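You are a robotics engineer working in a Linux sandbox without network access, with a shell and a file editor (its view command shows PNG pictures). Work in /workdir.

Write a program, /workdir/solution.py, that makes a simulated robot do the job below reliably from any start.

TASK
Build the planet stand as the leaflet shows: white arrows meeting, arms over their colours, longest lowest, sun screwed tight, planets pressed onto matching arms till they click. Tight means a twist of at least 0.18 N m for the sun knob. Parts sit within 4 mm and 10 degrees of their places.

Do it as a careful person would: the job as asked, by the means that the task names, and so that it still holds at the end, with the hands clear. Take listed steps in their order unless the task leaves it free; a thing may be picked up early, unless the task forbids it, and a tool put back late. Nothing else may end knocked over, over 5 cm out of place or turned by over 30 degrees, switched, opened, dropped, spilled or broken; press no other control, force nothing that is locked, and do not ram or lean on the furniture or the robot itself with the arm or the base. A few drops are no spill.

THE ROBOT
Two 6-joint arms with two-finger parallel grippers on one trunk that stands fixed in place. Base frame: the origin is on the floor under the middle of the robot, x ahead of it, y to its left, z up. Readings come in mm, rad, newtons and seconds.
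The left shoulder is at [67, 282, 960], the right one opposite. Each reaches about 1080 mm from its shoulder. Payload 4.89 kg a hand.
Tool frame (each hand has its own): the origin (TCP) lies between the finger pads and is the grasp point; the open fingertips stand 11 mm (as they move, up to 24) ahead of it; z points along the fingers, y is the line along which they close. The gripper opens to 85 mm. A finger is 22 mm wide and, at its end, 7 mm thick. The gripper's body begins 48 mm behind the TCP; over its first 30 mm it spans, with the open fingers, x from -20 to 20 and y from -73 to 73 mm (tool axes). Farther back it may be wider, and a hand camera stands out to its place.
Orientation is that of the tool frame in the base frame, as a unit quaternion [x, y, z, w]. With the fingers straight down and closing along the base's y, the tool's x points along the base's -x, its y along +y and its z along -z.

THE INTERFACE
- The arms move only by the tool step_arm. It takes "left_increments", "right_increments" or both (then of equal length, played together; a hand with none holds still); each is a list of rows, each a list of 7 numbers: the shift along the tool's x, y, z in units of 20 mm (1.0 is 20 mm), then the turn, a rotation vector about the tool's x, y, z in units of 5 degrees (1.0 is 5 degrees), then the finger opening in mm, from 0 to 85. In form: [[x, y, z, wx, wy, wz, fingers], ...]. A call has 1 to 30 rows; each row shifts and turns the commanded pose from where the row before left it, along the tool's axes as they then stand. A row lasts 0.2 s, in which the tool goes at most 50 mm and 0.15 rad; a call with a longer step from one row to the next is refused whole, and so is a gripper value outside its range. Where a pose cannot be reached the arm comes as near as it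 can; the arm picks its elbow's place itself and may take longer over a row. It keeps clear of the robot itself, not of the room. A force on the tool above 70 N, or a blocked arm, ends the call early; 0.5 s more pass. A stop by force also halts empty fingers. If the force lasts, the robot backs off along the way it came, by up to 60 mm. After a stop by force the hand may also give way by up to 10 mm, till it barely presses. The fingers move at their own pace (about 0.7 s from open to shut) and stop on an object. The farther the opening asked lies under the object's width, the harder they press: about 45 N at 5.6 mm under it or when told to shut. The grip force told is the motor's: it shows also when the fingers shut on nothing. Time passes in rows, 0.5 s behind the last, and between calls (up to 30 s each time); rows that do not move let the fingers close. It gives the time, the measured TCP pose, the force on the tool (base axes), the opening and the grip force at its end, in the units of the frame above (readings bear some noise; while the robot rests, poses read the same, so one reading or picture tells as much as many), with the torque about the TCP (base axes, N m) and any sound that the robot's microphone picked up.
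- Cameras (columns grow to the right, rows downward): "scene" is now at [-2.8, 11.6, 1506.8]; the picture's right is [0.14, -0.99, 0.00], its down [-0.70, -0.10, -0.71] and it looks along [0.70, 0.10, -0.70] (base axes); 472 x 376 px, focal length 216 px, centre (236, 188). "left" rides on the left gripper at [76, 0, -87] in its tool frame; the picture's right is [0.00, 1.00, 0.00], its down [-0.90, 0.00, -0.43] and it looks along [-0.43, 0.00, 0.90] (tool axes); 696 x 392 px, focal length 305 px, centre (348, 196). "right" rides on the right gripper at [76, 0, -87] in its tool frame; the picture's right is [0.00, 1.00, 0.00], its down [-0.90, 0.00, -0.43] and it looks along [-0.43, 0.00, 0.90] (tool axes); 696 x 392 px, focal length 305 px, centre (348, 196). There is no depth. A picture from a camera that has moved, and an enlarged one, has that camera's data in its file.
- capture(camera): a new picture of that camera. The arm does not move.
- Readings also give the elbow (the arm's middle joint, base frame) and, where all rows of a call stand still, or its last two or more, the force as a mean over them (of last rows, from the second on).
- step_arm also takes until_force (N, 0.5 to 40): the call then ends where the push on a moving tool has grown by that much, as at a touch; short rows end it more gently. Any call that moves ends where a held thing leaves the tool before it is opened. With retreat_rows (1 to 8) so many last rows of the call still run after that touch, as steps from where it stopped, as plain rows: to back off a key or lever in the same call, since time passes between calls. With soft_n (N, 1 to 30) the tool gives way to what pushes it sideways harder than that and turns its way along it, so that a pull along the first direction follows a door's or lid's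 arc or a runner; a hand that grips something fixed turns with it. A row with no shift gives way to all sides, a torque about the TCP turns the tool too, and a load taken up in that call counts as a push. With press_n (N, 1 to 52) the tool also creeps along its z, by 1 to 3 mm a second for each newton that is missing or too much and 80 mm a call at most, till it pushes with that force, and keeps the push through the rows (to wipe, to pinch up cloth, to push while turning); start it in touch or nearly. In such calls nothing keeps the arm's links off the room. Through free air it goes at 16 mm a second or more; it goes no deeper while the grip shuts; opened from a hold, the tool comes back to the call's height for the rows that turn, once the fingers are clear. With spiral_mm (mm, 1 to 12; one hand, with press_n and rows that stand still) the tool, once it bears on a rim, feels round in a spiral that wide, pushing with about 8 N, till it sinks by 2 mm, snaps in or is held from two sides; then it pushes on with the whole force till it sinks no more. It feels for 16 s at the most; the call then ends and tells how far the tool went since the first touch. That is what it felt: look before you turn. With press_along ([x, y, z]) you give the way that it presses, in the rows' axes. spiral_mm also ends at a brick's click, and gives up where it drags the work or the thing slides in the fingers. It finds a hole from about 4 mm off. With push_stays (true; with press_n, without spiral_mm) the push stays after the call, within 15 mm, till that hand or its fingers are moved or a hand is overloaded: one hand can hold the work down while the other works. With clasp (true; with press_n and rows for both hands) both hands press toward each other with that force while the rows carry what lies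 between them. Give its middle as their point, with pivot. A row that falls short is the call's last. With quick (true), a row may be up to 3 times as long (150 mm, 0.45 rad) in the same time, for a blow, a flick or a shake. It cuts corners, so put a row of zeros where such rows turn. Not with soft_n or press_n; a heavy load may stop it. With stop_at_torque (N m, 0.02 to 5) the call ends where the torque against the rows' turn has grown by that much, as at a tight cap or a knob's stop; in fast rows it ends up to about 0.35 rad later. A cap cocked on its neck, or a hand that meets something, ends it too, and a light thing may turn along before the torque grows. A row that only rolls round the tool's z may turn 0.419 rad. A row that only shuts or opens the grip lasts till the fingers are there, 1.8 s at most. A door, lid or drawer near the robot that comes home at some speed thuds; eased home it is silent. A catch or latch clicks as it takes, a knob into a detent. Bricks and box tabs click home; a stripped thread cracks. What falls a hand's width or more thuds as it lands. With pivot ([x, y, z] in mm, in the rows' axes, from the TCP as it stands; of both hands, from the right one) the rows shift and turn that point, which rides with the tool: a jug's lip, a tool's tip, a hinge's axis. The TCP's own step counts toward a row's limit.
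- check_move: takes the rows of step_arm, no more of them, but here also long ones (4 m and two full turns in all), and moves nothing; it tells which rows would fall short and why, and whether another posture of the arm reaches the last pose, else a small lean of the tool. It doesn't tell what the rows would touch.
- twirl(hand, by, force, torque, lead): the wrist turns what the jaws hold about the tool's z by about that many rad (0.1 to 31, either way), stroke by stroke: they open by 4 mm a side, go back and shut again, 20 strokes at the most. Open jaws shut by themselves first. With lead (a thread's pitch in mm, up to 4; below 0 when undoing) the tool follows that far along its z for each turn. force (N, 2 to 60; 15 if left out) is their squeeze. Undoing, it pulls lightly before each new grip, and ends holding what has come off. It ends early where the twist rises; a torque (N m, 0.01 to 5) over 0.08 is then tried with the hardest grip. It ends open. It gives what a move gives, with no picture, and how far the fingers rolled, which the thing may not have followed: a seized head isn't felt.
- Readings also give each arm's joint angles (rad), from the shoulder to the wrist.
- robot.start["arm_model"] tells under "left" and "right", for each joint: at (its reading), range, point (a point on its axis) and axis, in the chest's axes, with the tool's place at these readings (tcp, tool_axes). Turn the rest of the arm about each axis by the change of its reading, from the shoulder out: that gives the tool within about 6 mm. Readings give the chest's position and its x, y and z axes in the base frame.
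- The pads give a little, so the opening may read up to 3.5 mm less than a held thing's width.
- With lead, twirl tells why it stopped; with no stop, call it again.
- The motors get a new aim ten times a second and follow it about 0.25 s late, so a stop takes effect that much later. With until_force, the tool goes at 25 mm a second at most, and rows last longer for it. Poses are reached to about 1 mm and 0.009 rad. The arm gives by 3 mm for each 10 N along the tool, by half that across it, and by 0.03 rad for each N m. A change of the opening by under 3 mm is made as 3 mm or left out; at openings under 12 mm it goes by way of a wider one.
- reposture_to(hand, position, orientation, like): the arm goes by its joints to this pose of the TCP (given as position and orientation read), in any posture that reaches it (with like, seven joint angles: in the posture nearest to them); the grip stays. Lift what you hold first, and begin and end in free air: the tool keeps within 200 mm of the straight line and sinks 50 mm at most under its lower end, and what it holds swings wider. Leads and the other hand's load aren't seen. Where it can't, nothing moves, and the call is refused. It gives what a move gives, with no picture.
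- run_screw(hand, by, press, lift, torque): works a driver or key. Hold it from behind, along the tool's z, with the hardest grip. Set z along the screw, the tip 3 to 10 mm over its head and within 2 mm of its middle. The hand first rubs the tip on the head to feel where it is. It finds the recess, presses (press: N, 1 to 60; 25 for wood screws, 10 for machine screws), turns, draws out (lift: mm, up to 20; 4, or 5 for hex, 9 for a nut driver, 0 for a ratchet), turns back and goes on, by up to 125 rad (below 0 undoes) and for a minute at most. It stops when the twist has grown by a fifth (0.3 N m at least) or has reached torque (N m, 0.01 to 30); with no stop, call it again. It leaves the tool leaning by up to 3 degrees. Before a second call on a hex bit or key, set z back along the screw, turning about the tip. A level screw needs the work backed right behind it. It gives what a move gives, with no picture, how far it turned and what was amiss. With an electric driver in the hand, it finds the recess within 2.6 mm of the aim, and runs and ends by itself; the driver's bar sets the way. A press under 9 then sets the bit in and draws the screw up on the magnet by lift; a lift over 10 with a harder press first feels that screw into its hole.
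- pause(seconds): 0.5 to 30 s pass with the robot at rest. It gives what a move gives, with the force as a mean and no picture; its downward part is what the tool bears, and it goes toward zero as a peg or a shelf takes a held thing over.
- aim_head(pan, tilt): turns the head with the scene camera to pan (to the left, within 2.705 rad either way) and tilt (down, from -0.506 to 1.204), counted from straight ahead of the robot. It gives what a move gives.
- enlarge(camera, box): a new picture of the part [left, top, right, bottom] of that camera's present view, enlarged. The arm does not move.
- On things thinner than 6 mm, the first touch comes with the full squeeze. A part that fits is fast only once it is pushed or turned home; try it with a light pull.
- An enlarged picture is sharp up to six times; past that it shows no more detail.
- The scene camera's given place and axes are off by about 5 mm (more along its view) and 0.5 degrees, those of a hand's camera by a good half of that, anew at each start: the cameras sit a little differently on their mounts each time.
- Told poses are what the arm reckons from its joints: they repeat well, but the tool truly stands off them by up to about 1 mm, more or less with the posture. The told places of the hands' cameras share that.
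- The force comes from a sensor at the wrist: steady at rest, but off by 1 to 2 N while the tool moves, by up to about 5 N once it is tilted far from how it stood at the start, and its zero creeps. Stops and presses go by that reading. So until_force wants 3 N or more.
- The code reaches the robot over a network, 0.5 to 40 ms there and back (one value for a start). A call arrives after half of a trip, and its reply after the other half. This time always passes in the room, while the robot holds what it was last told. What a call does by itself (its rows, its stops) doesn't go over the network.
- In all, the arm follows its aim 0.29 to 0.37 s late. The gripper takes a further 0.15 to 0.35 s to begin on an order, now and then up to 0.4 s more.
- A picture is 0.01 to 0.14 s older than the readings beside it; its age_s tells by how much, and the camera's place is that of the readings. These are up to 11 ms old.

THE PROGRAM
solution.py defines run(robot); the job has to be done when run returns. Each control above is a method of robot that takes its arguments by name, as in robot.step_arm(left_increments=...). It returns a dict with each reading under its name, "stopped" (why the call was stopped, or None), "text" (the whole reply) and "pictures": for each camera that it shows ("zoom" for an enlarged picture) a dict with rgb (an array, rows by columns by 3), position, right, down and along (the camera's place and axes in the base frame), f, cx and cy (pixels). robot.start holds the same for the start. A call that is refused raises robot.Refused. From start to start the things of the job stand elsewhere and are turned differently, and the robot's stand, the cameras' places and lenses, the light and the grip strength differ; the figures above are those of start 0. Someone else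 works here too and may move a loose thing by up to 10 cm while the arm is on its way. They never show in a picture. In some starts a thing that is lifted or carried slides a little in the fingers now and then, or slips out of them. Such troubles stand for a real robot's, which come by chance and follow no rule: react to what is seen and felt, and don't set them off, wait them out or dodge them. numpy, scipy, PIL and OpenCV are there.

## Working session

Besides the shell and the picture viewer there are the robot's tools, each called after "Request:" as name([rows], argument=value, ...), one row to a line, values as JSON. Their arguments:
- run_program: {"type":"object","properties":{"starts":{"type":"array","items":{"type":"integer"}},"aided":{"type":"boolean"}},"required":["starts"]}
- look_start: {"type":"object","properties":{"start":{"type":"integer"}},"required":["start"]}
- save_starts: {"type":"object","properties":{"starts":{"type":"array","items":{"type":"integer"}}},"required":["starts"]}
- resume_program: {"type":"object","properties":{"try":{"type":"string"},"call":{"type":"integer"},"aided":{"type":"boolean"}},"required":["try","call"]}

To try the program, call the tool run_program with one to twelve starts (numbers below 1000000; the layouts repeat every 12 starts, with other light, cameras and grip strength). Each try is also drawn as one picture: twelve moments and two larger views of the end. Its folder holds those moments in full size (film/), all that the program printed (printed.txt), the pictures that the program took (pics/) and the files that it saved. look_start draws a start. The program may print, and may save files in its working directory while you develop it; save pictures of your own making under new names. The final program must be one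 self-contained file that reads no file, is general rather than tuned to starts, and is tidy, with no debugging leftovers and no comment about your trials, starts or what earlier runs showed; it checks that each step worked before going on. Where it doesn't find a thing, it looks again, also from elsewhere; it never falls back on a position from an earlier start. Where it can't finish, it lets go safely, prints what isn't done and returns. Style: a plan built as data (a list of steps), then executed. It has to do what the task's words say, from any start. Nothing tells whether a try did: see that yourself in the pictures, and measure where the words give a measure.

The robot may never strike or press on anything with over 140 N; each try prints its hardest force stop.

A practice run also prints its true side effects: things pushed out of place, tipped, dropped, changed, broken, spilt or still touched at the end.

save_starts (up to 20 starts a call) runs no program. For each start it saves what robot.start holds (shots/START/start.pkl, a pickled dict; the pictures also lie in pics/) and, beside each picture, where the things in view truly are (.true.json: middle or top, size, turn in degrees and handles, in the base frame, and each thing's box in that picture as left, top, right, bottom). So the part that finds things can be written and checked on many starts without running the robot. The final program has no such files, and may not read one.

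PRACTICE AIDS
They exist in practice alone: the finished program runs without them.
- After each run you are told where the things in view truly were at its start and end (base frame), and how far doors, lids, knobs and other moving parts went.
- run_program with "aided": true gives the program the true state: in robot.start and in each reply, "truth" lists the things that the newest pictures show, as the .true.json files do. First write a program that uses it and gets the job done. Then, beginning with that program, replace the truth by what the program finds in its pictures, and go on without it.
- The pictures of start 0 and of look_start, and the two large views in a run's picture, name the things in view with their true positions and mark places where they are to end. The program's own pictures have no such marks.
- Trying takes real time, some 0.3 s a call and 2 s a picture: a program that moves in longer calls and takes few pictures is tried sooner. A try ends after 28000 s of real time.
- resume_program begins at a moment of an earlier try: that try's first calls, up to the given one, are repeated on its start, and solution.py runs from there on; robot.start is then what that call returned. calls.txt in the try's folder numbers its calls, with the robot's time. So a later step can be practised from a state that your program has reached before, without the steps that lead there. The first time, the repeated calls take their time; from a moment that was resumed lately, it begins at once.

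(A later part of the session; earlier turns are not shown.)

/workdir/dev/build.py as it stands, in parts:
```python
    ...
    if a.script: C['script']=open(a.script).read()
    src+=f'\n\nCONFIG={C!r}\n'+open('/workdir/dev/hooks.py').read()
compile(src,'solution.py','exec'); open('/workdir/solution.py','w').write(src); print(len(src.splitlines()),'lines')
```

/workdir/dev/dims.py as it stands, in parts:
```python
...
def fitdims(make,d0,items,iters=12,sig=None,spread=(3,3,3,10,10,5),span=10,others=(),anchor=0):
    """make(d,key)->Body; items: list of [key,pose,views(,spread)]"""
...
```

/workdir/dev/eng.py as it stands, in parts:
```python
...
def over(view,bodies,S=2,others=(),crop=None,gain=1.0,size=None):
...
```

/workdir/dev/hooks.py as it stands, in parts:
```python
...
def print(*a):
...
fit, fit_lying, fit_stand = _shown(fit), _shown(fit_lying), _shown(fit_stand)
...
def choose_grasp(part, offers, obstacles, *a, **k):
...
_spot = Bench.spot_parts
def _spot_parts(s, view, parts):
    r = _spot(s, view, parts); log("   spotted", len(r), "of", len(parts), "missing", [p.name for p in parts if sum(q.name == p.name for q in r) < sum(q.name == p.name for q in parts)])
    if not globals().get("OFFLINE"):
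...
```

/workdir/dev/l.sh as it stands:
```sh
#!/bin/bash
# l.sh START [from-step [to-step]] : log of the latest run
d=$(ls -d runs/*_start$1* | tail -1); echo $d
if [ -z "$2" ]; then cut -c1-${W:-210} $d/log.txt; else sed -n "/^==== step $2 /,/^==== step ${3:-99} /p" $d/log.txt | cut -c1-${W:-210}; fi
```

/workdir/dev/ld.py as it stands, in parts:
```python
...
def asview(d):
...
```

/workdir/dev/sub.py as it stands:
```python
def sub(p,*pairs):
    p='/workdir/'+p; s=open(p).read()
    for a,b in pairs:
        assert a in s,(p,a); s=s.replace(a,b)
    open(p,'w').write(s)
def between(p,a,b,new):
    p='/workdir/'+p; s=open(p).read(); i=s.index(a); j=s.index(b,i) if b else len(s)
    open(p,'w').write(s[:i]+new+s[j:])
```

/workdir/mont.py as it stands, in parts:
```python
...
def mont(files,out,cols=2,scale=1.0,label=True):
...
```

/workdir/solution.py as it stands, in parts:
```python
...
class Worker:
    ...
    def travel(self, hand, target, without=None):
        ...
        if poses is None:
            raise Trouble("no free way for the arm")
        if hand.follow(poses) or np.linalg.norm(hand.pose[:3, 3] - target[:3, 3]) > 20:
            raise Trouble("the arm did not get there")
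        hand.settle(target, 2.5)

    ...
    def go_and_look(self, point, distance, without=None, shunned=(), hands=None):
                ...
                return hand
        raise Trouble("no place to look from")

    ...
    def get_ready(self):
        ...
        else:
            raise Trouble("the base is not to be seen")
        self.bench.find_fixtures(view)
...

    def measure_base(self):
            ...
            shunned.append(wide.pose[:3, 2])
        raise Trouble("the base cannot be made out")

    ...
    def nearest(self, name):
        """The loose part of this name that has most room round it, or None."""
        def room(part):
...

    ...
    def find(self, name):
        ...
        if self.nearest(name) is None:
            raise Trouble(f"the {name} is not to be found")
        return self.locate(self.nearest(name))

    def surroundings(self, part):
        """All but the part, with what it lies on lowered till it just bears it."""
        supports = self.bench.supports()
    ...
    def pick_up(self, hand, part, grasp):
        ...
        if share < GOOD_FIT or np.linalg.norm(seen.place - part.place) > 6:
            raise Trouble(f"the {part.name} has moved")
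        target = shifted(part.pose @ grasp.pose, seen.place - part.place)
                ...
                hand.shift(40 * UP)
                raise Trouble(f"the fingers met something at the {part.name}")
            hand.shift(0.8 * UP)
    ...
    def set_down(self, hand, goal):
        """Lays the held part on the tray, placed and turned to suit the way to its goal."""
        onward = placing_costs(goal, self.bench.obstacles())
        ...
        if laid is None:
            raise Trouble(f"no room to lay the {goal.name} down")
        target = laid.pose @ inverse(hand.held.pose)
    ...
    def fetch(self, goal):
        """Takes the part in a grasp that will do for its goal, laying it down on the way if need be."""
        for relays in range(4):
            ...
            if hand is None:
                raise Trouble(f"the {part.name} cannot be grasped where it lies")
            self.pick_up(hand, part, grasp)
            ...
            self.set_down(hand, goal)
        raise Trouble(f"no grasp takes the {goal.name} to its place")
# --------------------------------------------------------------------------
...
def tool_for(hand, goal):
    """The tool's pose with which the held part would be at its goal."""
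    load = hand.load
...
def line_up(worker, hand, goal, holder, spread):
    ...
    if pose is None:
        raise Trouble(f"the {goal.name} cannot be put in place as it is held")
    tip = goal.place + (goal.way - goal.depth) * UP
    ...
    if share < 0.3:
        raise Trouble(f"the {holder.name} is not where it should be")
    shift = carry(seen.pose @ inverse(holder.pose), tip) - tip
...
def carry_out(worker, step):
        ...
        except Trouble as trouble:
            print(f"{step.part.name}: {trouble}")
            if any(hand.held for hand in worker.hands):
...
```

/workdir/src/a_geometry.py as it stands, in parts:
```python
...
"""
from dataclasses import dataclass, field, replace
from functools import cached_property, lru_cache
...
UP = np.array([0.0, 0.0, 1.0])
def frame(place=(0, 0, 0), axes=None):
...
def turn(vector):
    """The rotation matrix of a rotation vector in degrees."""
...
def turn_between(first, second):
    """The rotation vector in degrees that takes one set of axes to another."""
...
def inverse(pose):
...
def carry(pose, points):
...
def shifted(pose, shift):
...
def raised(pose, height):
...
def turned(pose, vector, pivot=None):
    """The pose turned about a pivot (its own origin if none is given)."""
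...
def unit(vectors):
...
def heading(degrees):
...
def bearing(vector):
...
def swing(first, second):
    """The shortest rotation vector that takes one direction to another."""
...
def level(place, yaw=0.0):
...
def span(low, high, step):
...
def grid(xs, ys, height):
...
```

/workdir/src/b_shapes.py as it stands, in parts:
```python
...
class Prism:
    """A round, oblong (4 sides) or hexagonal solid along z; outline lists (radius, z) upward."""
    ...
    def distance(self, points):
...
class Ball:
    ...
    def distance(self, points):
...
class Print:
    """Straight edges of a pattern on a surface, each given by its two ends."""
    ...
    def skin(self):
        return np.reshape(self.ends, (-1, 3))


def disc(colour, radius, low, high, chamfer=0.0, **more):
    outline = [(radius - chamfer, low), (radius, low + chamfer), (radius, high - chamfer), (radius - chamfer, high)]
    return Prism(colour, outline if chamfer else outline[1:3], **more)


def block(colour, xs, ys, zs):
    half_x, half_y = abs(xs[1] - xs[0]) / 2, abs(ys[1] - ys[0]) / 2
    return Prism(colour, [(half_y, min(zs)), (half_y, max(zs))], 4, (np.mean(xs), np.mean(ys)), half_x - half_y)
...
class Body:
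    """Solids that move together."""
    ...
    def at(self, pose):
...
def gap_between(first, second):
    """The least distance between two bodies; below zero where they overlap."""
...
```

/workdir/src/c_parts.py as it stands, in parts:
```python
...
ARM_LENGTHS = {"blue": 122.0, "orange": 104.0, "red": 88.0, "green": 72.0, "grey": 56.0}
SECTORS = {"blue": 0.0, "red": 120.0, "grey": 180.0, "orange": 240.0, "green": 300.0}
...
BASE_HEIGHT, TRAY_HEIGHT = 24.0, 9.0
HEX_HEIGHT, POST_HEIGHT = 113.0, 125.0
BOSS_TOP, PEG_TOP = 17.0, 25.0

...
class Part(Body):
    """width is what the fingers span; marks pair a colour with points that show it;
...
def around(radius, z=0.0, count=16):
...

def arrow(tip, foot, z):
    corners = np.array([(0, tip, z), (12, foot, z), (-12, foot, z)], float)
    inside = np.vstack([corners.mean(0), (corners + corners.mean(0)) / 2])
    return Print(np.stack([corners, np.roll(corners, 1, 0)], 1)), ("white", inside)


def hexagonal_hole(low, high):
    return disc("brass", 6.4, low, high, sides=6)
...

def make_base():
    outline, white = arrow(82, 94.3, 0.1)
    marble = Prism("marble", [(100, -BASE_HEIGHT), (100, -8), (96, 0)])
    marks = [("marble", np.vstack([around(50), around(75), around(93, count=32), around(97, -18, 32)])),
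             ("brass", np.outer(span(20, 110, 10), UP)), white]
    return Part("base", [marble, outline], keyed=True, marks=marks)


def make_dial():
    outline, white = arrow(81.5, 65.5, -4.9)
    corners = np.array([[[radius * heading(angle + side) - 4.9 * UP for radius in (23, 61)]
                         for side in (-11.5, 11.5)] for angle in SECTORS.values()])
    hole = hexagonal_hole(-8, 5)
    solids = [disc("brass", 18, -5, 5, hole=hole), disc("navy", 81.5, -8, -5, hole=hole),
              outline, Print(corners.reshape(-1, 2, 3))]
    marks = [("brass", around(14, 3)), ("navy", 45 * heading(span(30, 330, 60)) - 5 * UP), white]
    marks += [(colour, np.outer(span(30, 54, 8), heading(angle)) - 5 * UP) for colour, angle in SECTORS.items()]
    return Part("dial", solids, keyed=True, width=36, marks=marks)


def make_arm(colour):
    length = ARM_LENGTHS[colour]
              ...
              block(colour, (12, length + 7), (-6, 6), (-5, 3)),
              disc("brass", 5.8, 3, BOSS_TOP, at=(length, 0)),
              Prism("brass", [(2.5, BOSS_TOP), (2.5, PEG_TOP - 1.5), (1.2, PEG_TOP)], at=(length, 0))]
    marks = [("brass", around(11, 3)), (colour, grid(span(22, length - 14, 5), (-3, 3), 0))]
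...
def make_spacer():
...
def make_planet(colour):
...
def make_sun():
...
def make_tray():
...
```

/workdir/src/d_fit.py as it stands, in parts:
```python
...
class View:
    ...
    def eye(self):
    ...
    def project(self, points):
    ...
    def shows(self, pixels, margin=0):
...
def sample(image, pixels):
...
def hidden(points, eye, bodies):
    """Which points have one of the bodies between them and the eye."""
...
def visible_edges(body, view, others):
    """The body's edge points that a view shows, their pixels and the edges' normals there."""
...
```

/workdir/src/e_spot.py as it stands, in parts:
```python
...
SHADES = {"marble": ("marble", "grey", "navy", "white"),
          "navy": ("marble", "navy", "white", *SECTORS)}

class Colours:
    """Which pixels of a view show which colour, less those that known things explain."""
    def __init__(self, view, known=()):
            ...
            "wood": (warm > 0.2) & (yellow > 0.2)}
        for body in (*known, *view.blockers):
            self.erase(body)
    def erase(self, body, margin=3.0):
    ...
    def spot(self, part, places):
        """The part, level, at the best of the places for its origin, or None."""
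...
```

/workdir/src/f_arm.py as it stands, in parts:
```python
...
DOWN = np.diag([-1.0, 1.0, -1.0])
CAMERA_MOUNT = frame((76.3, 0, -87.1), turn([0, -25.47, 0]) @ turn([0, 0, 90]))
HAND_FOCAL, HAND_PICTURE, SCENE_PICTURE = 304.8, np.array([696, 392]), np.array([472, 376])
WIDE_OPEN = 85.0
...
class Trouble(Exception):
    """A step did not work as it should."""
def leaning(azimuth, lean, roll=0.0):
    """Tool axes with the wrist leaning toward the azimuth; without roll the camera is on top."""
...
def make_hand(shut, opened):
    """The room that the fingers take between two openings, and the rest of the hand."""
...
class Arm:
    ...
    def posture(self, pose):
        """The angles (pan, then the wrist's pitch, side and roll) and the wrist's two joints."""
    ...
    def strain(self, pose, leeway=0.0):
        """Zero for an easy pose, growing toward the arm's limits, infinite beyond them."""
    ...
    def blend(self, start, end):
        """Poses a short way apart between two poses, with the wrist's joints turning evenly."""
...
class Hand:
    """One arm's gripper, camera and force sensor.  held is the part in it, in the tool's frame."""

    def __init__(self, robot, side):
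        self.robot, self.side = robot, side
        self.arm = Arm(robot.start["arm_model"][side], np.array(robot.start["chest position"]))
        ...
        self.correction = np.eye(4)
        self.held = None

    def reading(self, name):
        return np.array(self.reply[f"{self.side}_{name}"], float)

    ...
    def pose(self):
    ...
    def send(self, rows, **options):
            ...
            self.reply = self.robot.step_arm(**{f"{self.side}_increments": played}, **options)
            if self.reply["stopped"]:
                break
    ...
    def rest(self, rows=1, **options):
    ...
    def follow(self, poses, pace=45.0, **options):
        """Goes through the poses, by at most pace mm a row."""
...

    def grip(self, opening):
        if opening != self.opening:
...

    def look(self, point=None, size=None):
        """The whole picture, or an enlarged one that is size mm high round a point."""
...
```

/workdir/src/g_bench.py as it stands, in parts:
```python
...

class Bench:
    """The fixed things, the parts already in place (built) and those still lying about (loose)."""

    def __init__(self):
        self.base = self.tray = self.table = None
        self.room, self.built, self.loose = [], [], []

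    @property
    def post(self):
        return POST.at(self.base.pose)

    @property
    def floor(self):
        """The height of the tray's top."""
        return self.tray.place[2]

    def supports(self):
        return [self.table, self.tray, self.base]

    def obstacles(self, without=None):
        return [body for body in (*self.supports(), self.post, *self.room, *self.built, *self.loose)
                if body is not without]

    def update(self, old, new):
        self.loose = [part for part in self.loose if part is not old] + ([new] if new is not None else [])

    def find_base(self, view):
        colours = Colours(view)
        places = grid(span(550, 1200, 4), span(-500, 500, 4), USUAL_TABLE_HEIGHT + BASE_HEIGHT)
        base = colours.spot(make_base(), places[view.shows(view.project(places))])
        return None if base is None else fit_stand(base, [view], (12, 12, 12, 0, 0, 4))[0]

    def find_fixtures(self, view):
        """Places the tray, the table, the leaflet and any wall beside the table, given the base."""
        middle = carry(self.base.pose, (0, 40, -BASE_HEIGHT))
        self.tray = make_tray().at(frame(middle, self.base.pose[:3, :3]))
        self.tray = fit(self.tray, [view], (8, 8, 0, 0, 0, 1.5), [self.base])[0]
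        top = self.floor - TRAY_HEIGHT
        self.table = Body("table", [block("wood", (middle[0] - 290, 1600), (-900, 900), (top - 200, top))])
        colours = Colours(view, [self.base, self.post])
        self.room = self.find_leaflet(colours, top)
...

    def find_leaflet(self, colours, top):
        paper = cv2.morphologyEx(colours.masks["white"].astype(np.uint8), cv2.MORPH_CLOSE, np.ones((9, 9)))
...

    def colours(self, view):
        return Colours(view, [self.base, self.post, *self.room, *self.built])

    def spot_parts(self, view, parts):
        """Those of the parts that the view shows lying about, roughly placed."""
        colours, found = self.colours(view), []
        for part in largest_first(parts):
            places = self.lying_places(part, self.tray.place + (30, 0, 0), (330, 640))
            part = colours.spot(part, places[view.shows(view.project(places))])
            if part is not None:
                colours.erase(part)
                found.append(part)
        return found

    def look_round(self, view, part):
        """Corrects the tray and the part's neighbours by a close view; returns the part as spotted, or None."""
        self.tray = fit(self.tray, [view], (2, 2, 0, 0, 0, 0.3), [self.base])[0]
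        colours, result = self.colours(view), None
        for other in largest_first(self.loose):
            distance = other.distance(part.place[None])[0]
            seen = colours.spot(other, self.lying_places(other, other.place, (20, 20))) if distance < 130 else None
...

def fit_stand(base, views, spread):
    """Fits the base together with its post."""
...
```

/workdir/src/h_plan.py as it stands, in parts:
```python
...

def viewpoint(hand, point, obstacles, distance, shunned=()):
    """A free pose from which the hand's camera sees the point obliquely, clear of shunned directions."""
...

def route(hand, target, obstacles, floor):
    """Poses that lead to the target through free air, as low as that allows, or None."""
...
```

```bash
cd /workdir && W=175 dev/l.sh 8 5 6 | grep -v "travel\|settle" | head -50; grep -h "line_up post" runs/016_start0/log.txt runs/016_start8/log.txt runs/015_start1/log.txt | cut -c1-80; grep -h "seated" runs/016_start0/log.txt runs/016_start8/log.txt | cut -c1-70
```

```text
runs/016_start8
==== step 5 red arm call 165 time 263.6
167 268s r rest<grip<go_and_look<locate n=1  797.4 -166.7 856.2 F 0.0 1.2 -0.7 T -0.17 0.0 0.0 w 85.1  
   fit43 look_round tray q=0.74 at [871.45 133.58 748.56] d [ 0.5   0.16 -0.  ] rot [ 0.    0.   -0.07] tilt 0.0 yaw 89.7
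   fit44 locate red arm q=0.88 at [ 813.11 -122.72  753.51] d [-0.82  0.16 -0.05] rot [-0.   -0.01  2.32] tilt 0.0 yaw -99.7
   grasp red arm 4.87 right (36, 180) 0.8s
   fit45 pick_up red arm q=0.76 at [ 813.41 -123.03  753.33] d [ 0.31 -0.3  -0.17] rot [-0.01 -0.    0.13] tilt 0.0 yaw -99.6
174 275s r pick_up<fetch n=4 {'until_force': 5} 812.5 -130.8 774.6 F -0.6 0.3 -1.1 T 0.04 -0.08 -0.06 w 38.0  
175 276s r rest<grip<pick_up<fetch n=1  812.5 -130.9 774.6 F -0.1 0.5 -1.1 T 0.04 -0.03 -0.01 w 27.7  
176 278s r shift<pick_up n=5  812.5 -131.0 815.0 F -0.7 0.8 -2.8 T 0.06 -0.11 -0.1 w 27.7  
   fit46 check_hold red arm q=0.86 at [ 814.69 -121.62  792.77] d [ 0.84  1.58 -0.97] rot [-0.12  0.04 -0.82] tilt 0.1 yaw -100.4
   fit47 line_up post q=0.43 at [907.92 132.32 772.56] d [-1.72 -1.12 -0.  ] rot [ 0. -0. -0.] tilt 0.0 yaw 89.8
   fit48 check_hold red arm q=0.86 at [908.22 131.15 917.37] d [ 0.59 -0.42 -1.39] rot [ 0.07 -0.07 -0.15] tilt 0.2 yaw -150.5
187 288s r rest<feel<slide_on n=3  899.1 126.7 927.0 F 0.2 1.0 -1.6 T -0.09 -0.06 -0.07 w 27.7  
188 289s r shift<slide_on n=16 {'until_force': 6} 900.6 128.5 907.5 F 2.0 4.7 -3.3 T 0.0 -0.16 -0.08 w 27.7 stopped in row 7 (right hand): FORCE 
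189 291s r rest<feel<slide_on n=3  900.5 128.3 907.8 F 4.7 6.2 -4.3 T 0.06 -0.22 -0.07 w 27.7  
190 292s r shift<slide_on n=1  900.5 128.4 907.9 F 3.9 4.3 -3.2 T 0.03 -0.23 -0.09 w 27.7  
191 293s r shift<slide_on n=12 {'until_force': 6} 900.5 128.6 904.0 F -0.3 4.0 -0.7 T -0.02 -0.27 -0.15 w 27.7 stopped in row 3 (right hand): FORCE 
192 294s r rest<feel<slide_on n=3  900.4 128.6 904.0 F -0.4 3.6 -0.4 T -0.01 -0.26 -0.14 w 27.7  
193 295s r shift<slide_on n=1  900.4 128.6 904.1 F -0.3 3.8 -0.9 T -0.02 -0.27 -0.14 w 27.7  
194 296s r shift<slide_on n=12 {'until_force': 6} 900.4 128.7 904.0 F 0.2 1.3 0.2 T 0.03 -0.14 -0.05 w 27.7 stopped in row 3 (right hand): FORCE 
195 297s r rest<feel<slide_on n=3  900.3 128.5 904.0 F 0.4 2.9 0.1 T 0.05 -0.1 -0.05 w 27.7  
196 298s r shift<slide_on n=1  900.3 128.5 904.1 F 0.4 3.1 0.2 T 0.03 -0.1 -0.07 w 27.7  
197 299s r shift<slide_on n=12 {'until_force': 6} 900.4 128.6 903.9 F -0.8 1.7 0.8 T -0.04 -0.18 -0.13 w 27.7 stopped in row 3 (right hand): FORCE 
198 300s r rest<feel<slide_on n=3  900.3 128.6 904.0 F -0.7 1.4 -0.3 T -0.04 -0.2 -0.12 w 27.7  
199 301s r shift<slide_on n=1  900.3 128.6 904.0 F -1.0 1.2 -0.6 T -0.02 -0.23 -0.12 w 27.7  
200 302s r shift<slide_on n=12 {'until_force': 6} 900.3 128.6 903.9 F -0.3 1.7 0.5 T -0.06 -0.16 -0.12 w 27.7 stopped in row 3 (right hand): FORCE 
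201 304s r rest<feel<slide_on n=3  900.3 128.6 904.0 F -0.2 1.3 -0.3 T -0.02 -0.18 -0.1 w 27.7  
202 305s r shift<slide_on n=1  900.3 128.6 904.0 F 0.2 1.1 -0.5 T -0.01 -0.15 -0.07 w 27.7  
203 306s r shift<slide_on n=12 {'until_force': 6} 900.3 128.6 903.9 F 0.4 0.9 0.0 T -0.01 -0.19 -0.1 w 27.7 stopped in row 3 (right hand): FORCE 
204 307s r rest<feel<slide_on n=3  900.3 128.8 904.1 F 3.5 2.0 0.3 T 0.05 -0.26 -0.07 w 27.7  
205 308s r shift<slide_on n=1  900.4 128.8 904.1 F 0.4 0.9 0.1 T 0.0 -0.18 -0.07 w 27.7  
206 309s r shift<slide_on n=12 {'until_force': 6} 900.4 128.7 903.7 F 0.4 0.0 -0.1 T 0.05 -0.07 -0.02 w 27.7 stopped in row 3 (right hand): FORCE 
207 310s r rest<feel<slide_on n=3  900.3 128.7 903.8 F 0.3 0.2 -1.0 T 0.01 -0.05 -0.04 w 27.7  
208 311s r shift<slide_on n=1  900.3 128.7 903.9 F 0.3 0.1 -0.7 T 0.01 -0.04 -0.03 w 27.7  
209 312s r shift<slide_on n=12 {'until_force': 6} 900.2 128.7 903.8 F 0.3 0.1 -0.6 T 0.05 -0.11 -0.03 w 27.7 stopped in row 3 (right hand): FORCE 
210 314s r rest<feel<slide_on n=3  900.4 128.7 904.0 F 0.6 0.6 -0.2 T 0.0 -0.12 -0.06 w 27.7  
211 314s r shift<slide_on n=1  900.4 128.7 904.0 F 0.5 0.4 -0.5 T 0.03 -0.14 -0.04 w 27.7  
212 316s r shift<slide_on n=12 {'until_force': 6} 900.3 128.6 903.8 F 0.1 1.1 -0.8 T -0.02 -0.14 -0.1 w 27.7 stopped in row 3 (right hand): FORCE 
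213 317s r rest<feel<slide_on n=3  900.4 128.8 904.0 F -0.1 1.0 -0.4 T 0.02 -0.21 -0.08 w 27.7  
214 318s r shift<slide_on n=1  900.4 128.8 904.0 F 0.2 1.0 -0.6 T 0.02 -0.19 -0.07 w 27.7  
215 319s r shift<slide_on n=12 {'until_force': 6} 900.5 128.8 903.7 F 0.2 1.5 0.9 T -0.05 -0.13 -0.04 w 27.7 stopped in row 3 (right hand): FORCE 
216 320s r rest<feel<slide_on n=3  900.4 128.7 903.8 F -0.1 0.6 0.1 T -0.04 -0.09 -0.02 w 27.7  
217 321s r shift<slide_on n=1  900.4 128.7 903.8 F 0.3 3.2 -0.5 T 0.02 -0.1 -0.06 w 27.7  
218 322s r shift<slide_on n=12 {'until_force': 6} 900.3 128.6 903.7 F -0.1 1.1 0.1 T -0.01 -0.1 -0.01 w 27.7 stopped in row 3 (right hand): FORCE 
219 323s r rest<feel<slide_on n=3  900.3 128.6 903.8 F -0.1 0.8 -0.1 T -0.04 -0.05 -0.07 w 27.7  
220 324s r shift<slide_on n=1  900.3 128.6 903.9 F -0.3 0.3 -0.1 T 0.0 -0.08 0.01 w 27.7  
221 325s r shift<slide_on n=12 {'until_force': 6} 900.3 128.7 903.8 F 0.3 2.2 -0.3 T -0.04 -0.14 -0.09 w 27.7 stopped in row 3 (right hand): FORCE 
222 326s r rest<feel<slide_on n=3  900.3 128.7 903.9 F 0.5 1.9 -0.4 T -0.06 -0.11 -0.1 w 27.7  
223 327s r shift<slide_on n=1  900.3 128.7 903.9 F 0.0 1.9 -0.4 T -0.04 -0.16 -0.12 w 27.7  
   fit12 line_up post q=0.93 at [860.35  84.39 773.26] d [ 0.6   0.39 -0.  ] rot
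   fit24 line_up post q=0.87 at [860.33  85.32 773.26] d [ 0.57  1.31 -0.  ] rot
   fit30 line_up post q=0.81 at [860.19  85.58 773.26] d [0.43 1.57 0.  ] rot [-
   fit37 line_up post q=0.89 at [860.05  85.63 773.26] d [ 0.3   1.62 -0.  ] rot
   fit43 line_up post q=0.67 at [859.04  84.64 773.26] d [-0.72  0.63 -0.  ] rot
   fit49 line_up post q=0.50 at [859.81  83.93 773.26] d [ 0.05 -0.08 -0.  ] rot
   fit55 line_up post q=0.60 at [860.67  84.48 773.26] d [ 0.91  0.48 -0.  ] rot
   fit61 line_up post q=0.68 at [860.49  84.51 773.26] d [0.73 0.5  0.  ] rot [-
   fit67 line_up post q=0.69 at [859.04  85.15 773.26] d [-0.72  1.15 -0.  ] rot
   fit73 line_up post q=0.76 at [860.39  84.54 773.26] d [ 0.63  0.53 -0.  ] rot
   fit79 line_up post q=0.87 at [860.49  85.76 773.26] d [0.73 1.75 0.  ] rot [-
   fit85 line_up post q=0.62 at [860.73  84.52 773.26] d [0.98 0.51 0.  ] rot [-
   fit12 line_up post q=0.89 at [910.07 133.05 772.56] d [ 0.43 -0.39  0.  ] rot
   fit22 line_up post q=0.92 at [910.03 132.97 772.56] d [ 0.39 -0.47  0.  ] rot
   fit28 line_up post q=0.72 at [910.16 133.89 772.56] d [ 0.52  0.45 -0.  ] rot
   fit35 line_up post q=0.80 at [910.46 133.86 772.56] d [ 0.82  0.42 -0.  ] rot
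   fit41 line_up post q=0.73 at [909.67 133.19 772.56] d [ 0.03 -0.25 -0.  ] rot
   fit47 line_up post q=0.43 at [907.92 132.32 772.56] d [-1.72 -1.12 -0.  ] rot
   fit18 line_up post q=0.85 at [859.81  35.18 772.75] d [-0.98  1.99 -0.  ] rot
   fit60 line_up post q=0.91 at [859.69  35.87 772.75] d [-1.1   2.68 -0.  ] rot
   fit66 line_up post q=0.66 at [859.32  35.41 772.75] d [-1.47  2.22 -0.  ] rot
   fit72 line_up post q=0.42 at [861.46  35.65 772.75] d [ 0.67  2.46 -0.  ] rot
## [39] seated off by [-0.68  0.48 -0.28] True
## [82] seated off by [-0.5   0.1   1.85] True
## [109] seated off by [-0.46  0.12  0.76] True
## [134] seated off by [ 0.07 -0.26  1.22] True
## [155] seated off by [ 0.82  0.79 -0.13] True
## [181] seated off by [ 0.8   0.84 -0.45] True
## [203] seated off by [-0.33  0.44  0.14] True
## [239] seated off by [ 0.02  0.21 -0.09] False
## [261] seated off by [ 0.12 -0.31 -0.17] False
## [291] seated off by [0.16 0.23 0.18] True
## [312] seated off by [-0.29  0.05  0.4 ] True
## [44] seated off by [0.   0.18 3.42] True
## [86] seated off by [0.38 0.81 0.82] True
## [110] seated off by [-0.08  0.98  0.46] True
## [137] seated off by [-0.74 -0.09  1.57] True
## [163] seated off by [-0.45  1.09  0.62] True
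```

```bash
cd /workdir && cat > /tmp/sE.py <<'E'
hand=worker.hands[1]; worker.busy=hand; hand.reply=robot.start; b=worker.bench; hand.opening=20
goal=plan[5].part.at(b.base.pose@plan[5].part.pose)
load=goal.at(raised(goal.pose,106-53))
hand.held=load.at(inverse(hand.pose)@load.pose)
def see(tag):
    views=close_ups(hand,hand.load)
    seen,share=fit(hand.load,views,(1,1,1.5,4,4,3),[b.post]); print(tag,seen.place-goal.place,turn_between(goal.pose,seen.pose),round(share,2))
    return views
v=see('jam')
fit_stand(b.base,v,(2,2,1,0,0,3))
zero=np.array([.2,1,-1.6])
hand.shift(-2*UP)
for vec in ((0,0,3),(0,0,-6),(0,0,3)):
    hand.move(turned(hand.pose,vec,hand.load.place)); print(vec,hand.load.place-goal.place,feel(hand)-zero,hand.reading('ft_torque'))
see('after')
for k in range(3):
    hand.shift(-3*UP); print(hand.load.place-goal.place,feel(hand)-zero,hand.reading('ft_torque'))
see('pushed')
E
python3 dev/build.py --resume 016_start8 5 --script /tmp/sE.py; sed -n 220,226p runs/016_start8/calls.txt
```

```text
['==== step 5 red arm call 165 time 263.6\n']
1649 lines
220 324.1 s step_arm
221 325.2 s step_arm
222 326.5 s step_arm
223 327.4 s step_arm
224 333.4 s step_arm
225 334.3 s step_arm
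```

Request:
resume_program(try="016_start8", call=222)

```text
start 8: the program ran to its end; ended at 341 s after 19 calls; force stops 0; side effects: planet arm red is still touched; picture: runs/024_start8/film.png
truly, at the start (base frame, mm): zodiac dial middle [959.0, 362.0, 755.0], turned 81.0 degrees; blue planet arm middle [944.0, -315.0, 761.0], turned -113.0 degrees; brass spacer middle [988.0, -99.0, 754.0], turned 169.0 degrees; orange planet arm middle [932.0, -112.0, 764.0], turned -94.0 degrees; brass spacer middle [910.0, -203.0, 754.0], turned -115.0 degrees; red planet arm middle [806.0, -161.0, 764.0], turned -99.0 degrees; brass spacer middle [744.0, -199.0, 754.0], turned -106.0 degrees; green planet arm middle [727.0, -41.0, 764.0], turned -153.0 degrees; brass spacer middle [699.0, -207.0, 750.0], turned 163.0 degrees; grey planet arm middle [705.0, 133.0, 764.0], turned 156.0 degrees; brass spacer middle [801.0, -299.0, 745.0], turned -75.0 degrees; blue planet middle [842.0, 575.0, 754.0], turned 107.0 degrees; orange planet middle [827.0, 450.0, 766.0], turned 125.0 degrees; red planet middle [663.0, 332.0, 752.0], turned -20.0 degrees; green planet middle [752.0, 328.0, 763.0], turned -103.0 degrees; grey planet middle [955.0, 525.0, 760.0], turned 35.0 degrees
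truly, at the end (base frame, mm): zodiac dial middle [910.0, 134.0, 779.0], turned -90.0 degrees; blue planet arm middle [910.0, 192.0, 801.0], turned 90.0 degrees; brass spacer middle [910.0, 134.0, 822.0], turned -131.0 degrees; orange planet arm middle [952.0, 110.0, 818.0], turned -30.0 degrees; red planet arm middle [873.0, 113.0, 880.0], turned -150.0 degrees; green planet arm middle [727.0, -41.0, 764.0], turned -153.0 degrees; grey planet arm middle [705.0, 133.0, 764.0], turned 156.0 degrees; brass spacer middle [910.0, 134.0, 801.0], turned -121.0 degrees; blue planet middle [842.0, 575.0, 754.0], turned 107.0 degrees; orange planet middle [827.0, 450.0, 766.0], turned 125.0 degrees; red planet middle [663.0, 332.0, 752.0], turned -20.0 degrees; green planet middle [752.0, 327.0, 763.0], turned -103.0 degrees; grey planet middle [955.0, 525.0, 760.0], turned 35.0 degrees; sun knob middle [806.0, 278.0, 768.0], turned -86.0 degrees; planet stand base middle [910.0, 134.0, 824.0], turned -90.0 degrees; planet stand board middle [870.0, 134.0, 747.0], turned -90.0 degrees
[167 0s] jam [ 0.73  0.53 51.39] [  8.51 -14.73  -0.11] 0.87
[170 330s] (0, 0, 3) [ 0.18 -0.29 53.  ] [1.2 1.3 3.9] [ 0.04 -0.1  -0.17]
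[172 332s] (0, 0, -6) [ 0.06 -0.33 53.09] [-0.1  0.4  4.2] [-0.02 -0.14  0.04]
[174 334s] (0, 0, 3) [ 0.19 -0.37 53.05] [-0.2  2.3  3.9] [ 0.   -0.17 -0.12]
[176 334s] after [ 0.81  0.35 51.51] [  8.62 -14.86  -0.01] 0.88
[178 337s] [ 0.17 -0.33 52.85] [-0.8  0.   8.2] [-0.02 -0.15 -0.12]
[180 339s] [ 0.13 -0.23 52.2 ] [-0.7  1.9 11.8] [ 0.05 -0.2  -0.14]
[182 341s] [ 0.18 -0.17 51.81] [-0.4  2.  14.2] [ 0.07 -0.19 -0.13]
[184 341s] pushed [ 0.95  0.52 50.4 ] [  8.6  -14.44  -0.18] 0.85
```

```bash
cd /workdir && python3 - <<'E'
import sys; sys.path.insert(0,'dev')
from ld import *
fs=sorted(glob.glob('runs/024_start8/fits/*.jpg'))[:1]+sorted(glob.glob('runs/016_start8/fits/04[78]*.jpg'))+sorted(glob.glob('runs/024_start8/pics/*.png'))[1:2]
print(fs)
mont([cv2.imread(f) for f in fs],'v/a.png',2)
E
```

```text
['runs/024_start8/fits/001_see_red_arm.jpg', 'runs/016_start8/fits/047_line_up_post.jpg', 'runs/016_start8/fits/048_check_hold_red_arm.jpg', 'runs/024_start8/pics/258_right.png']
```

View /workdir/v/a.png

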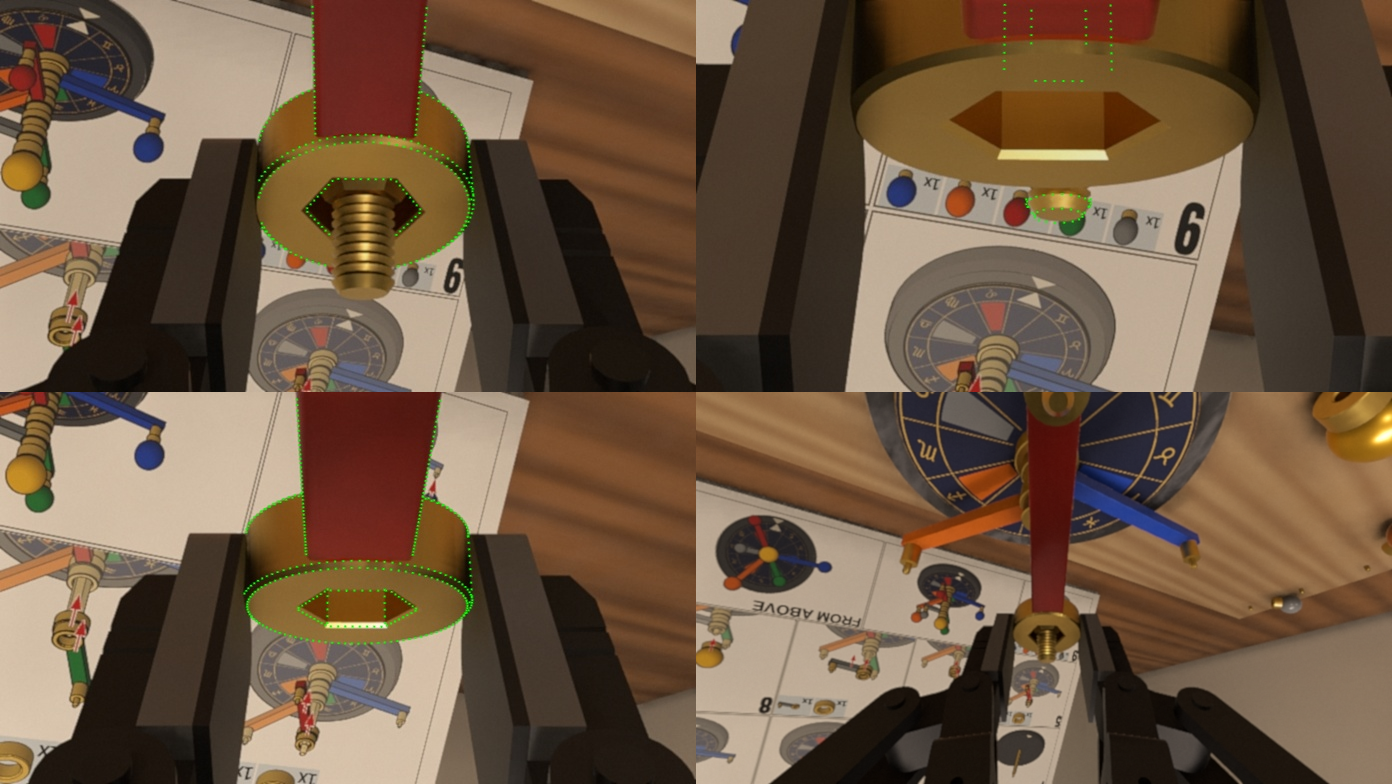

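```bash
cd /workdir && python3 - <<'E'
import sys; sys.path.insert(0,'dev')
from ld import *
def mk(d,colour):
    L=ARM_LENGTHS[colour]
    return Body('a',[block(colour,(12,L+d['end']),(-6,6),(-5,3)),disc('brass',d['br'],3,d['bt'],at=(L,0)),
      Prism('brass',[(d['pr'],d['bt']),(d['pr'],d['pt']-d['ch']),(d['tr'],d['pt'])],at=(L,0))])
items=[]
for k,c in(('005','grey'),('012','green')):
    _,body,views,a,res=load(f'runs/021_start0/fits/{k}.pkl'); views=[asview(v) for v in views]
    items.append([c,res[0].pose,views,(1,1,1,.01,1,1)])
d=fitdims(mk,dict(end=7,br=5.8,bt=16.5,pr=2.5,pt=24,ch=1.5,tr=1.2),items,span=14)
print([i[1][:3,3] for i in items])
mont([over(v,[mk(d,i[0]).at(i[1])],1) for i in items for v in i[2]],'v/a.png',2)
E
```

```text
{'end': (7.09, 0.07), 'br': (5.72, 0.02), 'bt': (15.95, 0.03), 'pr': (2.39, 0.03), 'pt': (23.4, 0.05), 'ch': (1.22, 0.1), 'tr': (1.39, 0.09)} inl 0.81
[array([858.84,  84.13, 871.74]), array([859.35,  85.33, 851.69])]
```

View /workdir/v/a.png

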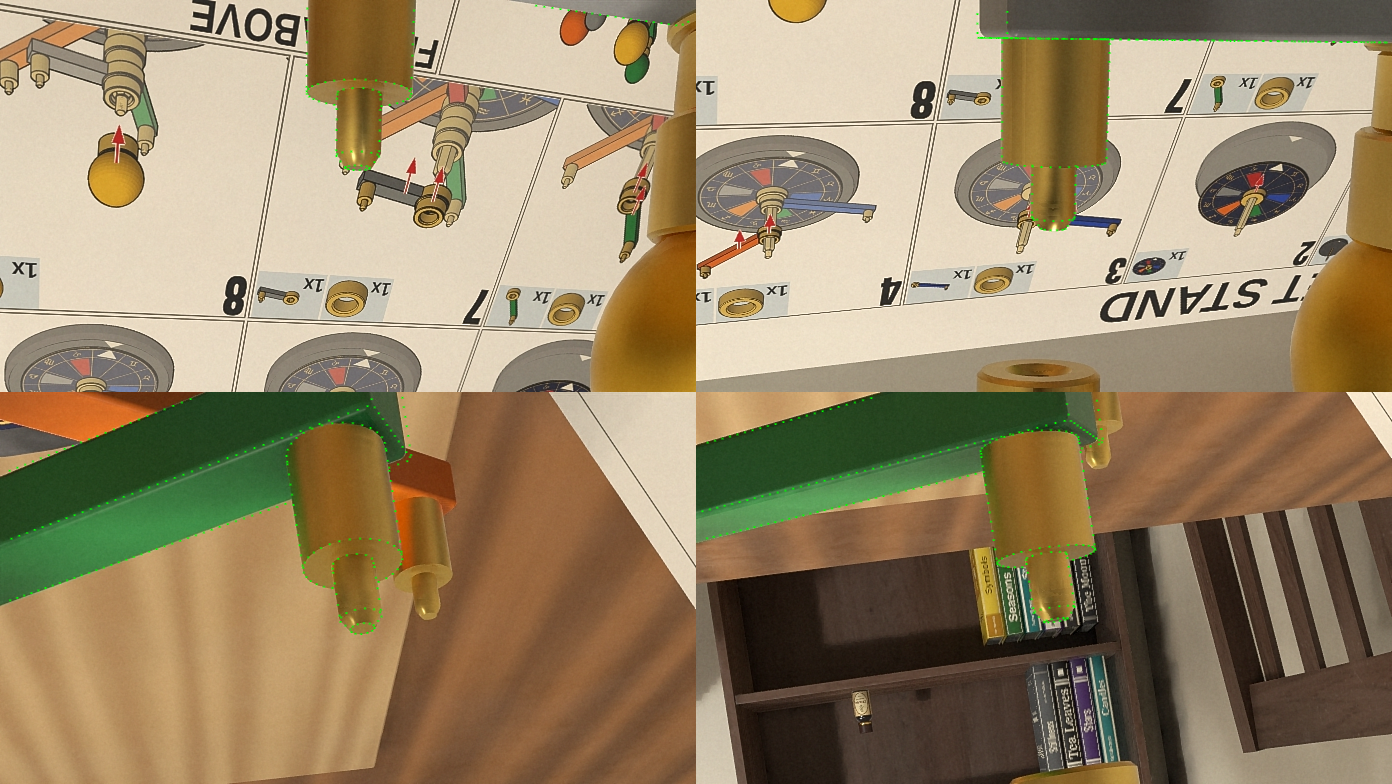

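```bash
cd /workdir && cp -r src /tmp/src_before && python3 - <<'E'
import sys; sys.path.insert(0,'dev')
from sub import *
sub('src/c_parts.py',
 ('BOSS_TOP, PEG_TOP = 17.0, 25.0','BOSS_TOP, PEG_TOP = 16.0, 23.5\nTHREAD_PITCH = 1.25'),
 ('disc("brass", 5.8, 3,','disc("brass", 5.75, 3,'),
 ('[(2.5, BOSS_TOP), (2.5, PEG_TOP - 1.5), (1.2, PEG_TOP)]','[(2.4, BOSS_TOP), (2.4, PEG_TOP - 1.3), (1.4, PEG_TOP)]'))
between('src/c_parts.py','def arrow(','def hexagonal_hole','''def arrow(tip, foot, z):
    corners = np.array([(0, tip, z), (12, foot, z), (-12, foot, z)], float)
    return Print(np.stack([corners, np.roll(corners, 1, 0)], 1), "white")


''')
between('src/c_parts.py','def make_base(','def make_arm(','''def make_base():
    marble = Prism("marble", [(100, -BASE_HEIGHT), (100, -8), (96, 0)])
    marks = [("dark", np.vstack([around(72), around(93, count=32), around(97, -18, 32)])),
             ("brass", np.outer(span(20, 110, 10), UP))]
    return Part("base", [marble, arrow(82, 94.3, 0.1)], marks=marks)


def make_dial():
    corners = np.array([[[radius * heading(angle + side) - 4.9 * UP for radius in (23, 61)]
                         for side in (-11.5, 11.5)] for angle in SECTORS.values()])
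    hole, pointer = hexagonal_hole(-8, 5), arrow(81.5, 65.5, -4.9)
    solids = [disc("brass", 18, -5, 5, hole=hole), disc("navy", 81.5, -8, -5, hole=hole), pointer,
              *(Print(edges, colour) for edges, colour in zip(corners, SECTORS))]
    marks = [("brass", around(14, 3)), ("navy", 45 * heading(span(30, 330, 60)) - 5 * UP), ("white", pointer.inside)]
    marks += [(colour, np.outer(span(30, 54, 8), heading(angle)) - 5 * UP) for colour, angle in SECTORS.items()]
    return Part("dial", solids, keyed=True, width=36, marks=marks)


''')
sub('src/b_shapes.py',('''        return np.reshape(self.ends, (-1, 3))
''','''        return np.reshape(self.ends, (-1, 3))

    @property
    def inside(self):
        return self.skin.mean(0) + np.vstack([np.zeros(3), self.ends[:, 0] - self.skin.mean(0)]) / 2

    @property
    def outside(self):
        return self.skin.mean(0) + 2 * (self.ends.mean(1) - self.skin.mean(0))
'''))
sub('src/e_spot.py',('''        for body in (*known, *view.blockers):''','''        self.masks["dark"] = self.masks["marble"] | self.masks["navy"]
        for body in (*known, *view.blockers):'''),
('''"navy": ("marble", "navy", "white", *SECTORS)}''','''"navy": ("marble", "grey", "navy", "white", "blue")}'''))
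between('src/g_bench.py','class Bench:','    def find_leaflet','''class Bench:
    """The fixed things and the parts.

    Parts are built (in place), loose (lying about) or perched (on their post or peg, but not yet home).
    Phantoms are places where a part seemed to lie, but did not.
    """

    def __init__(self):
        self.base = self.tray = self.table = None
        self.room, self.built, self.loose, self.perched, self.phantoms = [], [], [], [], []

    @property
    def post(self):
        return POST.at(self.base.pose)

    @property
    def floor(self):
        """The height of the tray's top."""
        return self.tray.place[2]

    def supports(self):
        return [self.table, self.tray, self.base]

    def stand(self):
        """The post and all that is on it."""
        return [self.post, *self.built, *self.perched]

    def obstacles(self, without=None):
        return [body for body in (*self.supports(), *self.stand(), *self.room, *self.loose) if body is not without]

    def update(self, old, new):
        self.loose = [part for part in self.loose if part is not old] + ([new] if new is not None else [])

    def move_base(self, base):
        change = base.pose @ inverse(self.base.pose)
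        self.base = base
        self.built, self.perched = ([part.at(change @ part.pose) for part in parts]
                                    for parts in (self.built, self.perched))

    def find_fixtures(self, view, base):
        """Places the tray, the table, the leaflet and any wall beside the table, given the base in that view."""
        tray = make_tray().at(level(base.place + (-40, 0, -BASE_HEIGHT), 90))
        self.tray = fit(tray, [view], (10, 10, 0, 0, 0, 2), [base])[0]
        middle, top = self.tray.place, self.floor - TRAY_HEIGHT
        self.table = Body("table", [block("wood", (middle[0] - 290, 1600), (-900, 900), (top - 200, top))])
        colours = Colours(view, [base, POST.at(base.pose)])
        self.room = self.find_leaflet(colours, top)
        for side in (-1, 1):
            ys = middle[1] + side * span(450, 800, 5)
            lines = grid(span(750, 1100, 25), ys, top).reshape(len(ys), -1, 3)
            bare = (colours.share("wood", lines) < 0.4) & view.shows(view.project(lines)).all(1)
            if bare.sum() > 12:
                edge = ys[np.convolve(bare, np.ones(5), "valid").argmax()]
                self.room.append(Body("wall", [block("wood", (-200, 1600), (edge, edge + side * 1800), (0, 2000))],
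                                      skin=np.array([[0, edge, 0.0]])))

''')
between('src/g_bench.py','    def colours(self, view)','    def look_round','''    def colours(self, view):
        return Colours(view, [self.base, *self.stand(), *self.room])

    def spot_parts(self, view, parts, known=()):
        """Those of the parts that the view shows lying about, roughly placed."""
        colours, found = self.colours(view), []
        for part in known:
            colours.erase(part)
        for part in largest_first(parts):
            places = self.lying_places(part, self.tray.place + (70, 0, 0), (300, 590))
            for phantom in self.phantoms:
                if phantom.name == part.name:
                    places = places[np.linalg.norm(places - phantom.place, axis=1) > 25]
            part = colours.spot(part, places[view.shows(view.project(places))])
            if part is not None:
                colours.erase(part)
                found.append(part)
        return found

''')
between('src/g_bench.py','def fit_stand(',None,'''def fit_stand(base, views, spread, others=()):
    """Fits the base together with its post."""
    stand, share = fit(Body("stand", base.solids + POST.solids, base.pose), views, spread, others)
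    return base.at(stand.pose), share


def arrow_contrast(base, view):
    """How much brighter than the marble round it the view shows the base's arrow."""
    pointer = base.solids[1]
    inside, outside = (sample(view.tones, view.project(carry(base.pose, points))[None])[0, :, 0]
                       for points in (pointer.inside, pointer.outside))
    return inside.min() - outside.mean()


def spot_base(view, middle, reach):
    """The base where a view shows it within reach of the middle, turned to its arrow; or None."""
    places = grid(middle[0] + span(-reach[0], reach[0], 4), middle[1] + span(-reach[1], reach[1], 4), middle[2])
    base = Colours(view).spot(make_base(), places[view.shows(view.project(places))])
    if base is None:
        return None
    marble = fit(Body("marble", base.solids[:1], base.pose), [view], (9, 9, 9, 0, 0, 0))[0]
    return max((base.at(level(marble.place, yaw)) for yaw in range(360)), key=lambda base: arrow_contrast(base, view))


def collar_evidence(knob, colours):
    """The share of the collar that stands out past the ball and shows brass, less the share that does not."""
    ball, collar = knob.solids
    points = carry(knob.pose, collar.skin * (0.8, 0.8, 1))
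    off_centre = np.linalg.norm(np.cross(points - knob.place, unit(points - colours.view.eye)), axis=1)
    past = off_centre > ball.radius + 1
    return past.mean() * (2 * colours.share("brass", points[past]) - 1) if past.any() else 0.0


def fit_lying(part, views, others=()):
    """Fits a roughly placed part, trying each way that it may lie; lying flat has the benefit of the doubt."""
    colours = Colours(views[0], others)

    def merit(found):
        seen, share, doubt = found
        evidence = collar_evidence(seen, colours) if part.knob else 0
        return (share - doubt + evidence / 2) * len(visible_edges(seen, views[0], others)[0])

    flat = [] if part.knob else [(*fit(part, views, (3, 3, 0.15, 0.1, 0.1, 2 * part.keyed), others), 0.3)]
    if part.keyed:
        guesses, spread = [part], (3, 3, 4, 4, 4, 2)
    else:
        tilt, count = (82, 12) if part.knob else (33, 6)
        guesses = [part.at(frame(part.place, turn(vector))) for vector in (0 * UP, *(tilt * around(1, count=count)))]
        spread = (2.5, 2.5, 2.5, 12, 12, 0)
    return max(flat + [(*fit(guess, views, spread, others), 0.4) for guess in guesses], key=merit)[:2]


''')
sub('src/f_arm.py',
('''    """One arm's gripper, camera and force sensor.  held is the part in it, in the tool's frame."""''',
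 '''    """One arm's gripper, camera and force sensor.

    held is the part in it, in the tool's frame; zero is what the force sensor reads in free air.
    """'''),
('''        self.held = None
''','''        self.held = None
        self.zero = np.zeros(3)
        self.heard = ""
'''),
('''            if self.reply["stopped"]:''','''            self.heard += self.reply.get("heard") or ""
            if self.reply["stopped"]:'''),
('''    def grip(self''','''    def feel(self):
        self.rest(3)
        return self.reading("contact_force")

    def twist(self, axis):
        """The torque reading in N m about an upright axis through a point."""
        moment = np.cross(self.pose[:3, 3] - axis, self.feel()) / 1000
        return (self.reading("ft_torque") + moment)[2]

    def press(self, force, rows=5, **options):
        """Pushes straight down with this force."""
        return self.rest(rows, press_n=float(max(force + self.zero[2], 1)),
                         press_along=[float(share) for share in -self.pose[2, :3]], **options)

    def grip(self'''))
between('src/h_plan.py','def viewpoint(','def route(','''def viewpoint(hand, point, obstacles, screens, distance, shunned=()):
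    """A free pose from which the hand's camera sees the point obliquely, past the screens and not along shunned rays."""
    options, now = [], hand.arm.posture(hand.pose)[0]
    for far, azimuth, lean, roll in product((1, 1.25, 1.6), span(0, 330, 30), (0, 15, 30, 45), span(0, 315, 45)):
        axes = leaning(azimuth, lean, roll)
        ray = axes @ CAMERA_MOUNT[:3, 2]
        if 0.72 < -ray[2] < 0.95 and all(ray @ other < 0.93 for other in shunned):
            pose = frame(point - far * distance * ray - axes @ CAMERA_MOUNT[:3, 3], axes)
            turning = np.linalg.norm(hand.arm.posture(pose)[0] - now)
            options.append((hand.arm.strain(pose) + 2 * far + ray[2] + lean / 60 + turning / 400, pose, ray))
    for cost, pose, ray in sorted(options, key=lambda option: option[0]):
        line = point - np.outer(span(35, distance, 5), ray)
        if cost < np.inf and min(body.distance(line).min() for body in screens) > 15 \\
                and clearance(hand, pose, obstacles, WIDE_OPEN) > 25:
            return pose
    return None


def sighting_poses(hand, above, tip, obstacles, screens):
    """Two free poses near the one above a tip from which the camera sees it past the held part, the nearer last."""
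    aside = unit(above[:3, 1] * (1, 1, 0))
    stub = np.vstack([tip + around(4.5, -depth, 8) for depth in (0, 4, 8, 12)])
    carried = [*make_hand(round(hand.width), round(hand.width)), hand.held]
    options = []
    for offset in product((0, -22, 22, -50, 50, -105, 105), (0, -25, 25), (0, 15, 40)):
        pose = shifted(above, offset @ np.array([np.cross(aside, UP), aside, UP]))
        local = carry(inverse(pose @ CAMERA_MOUNT), stub)
        shown = np.all(abs(local[:, :2]) * HAND_FOCAL < local[:, 2:] * (HAND_PICTURE / 2 - 12), axis=1)
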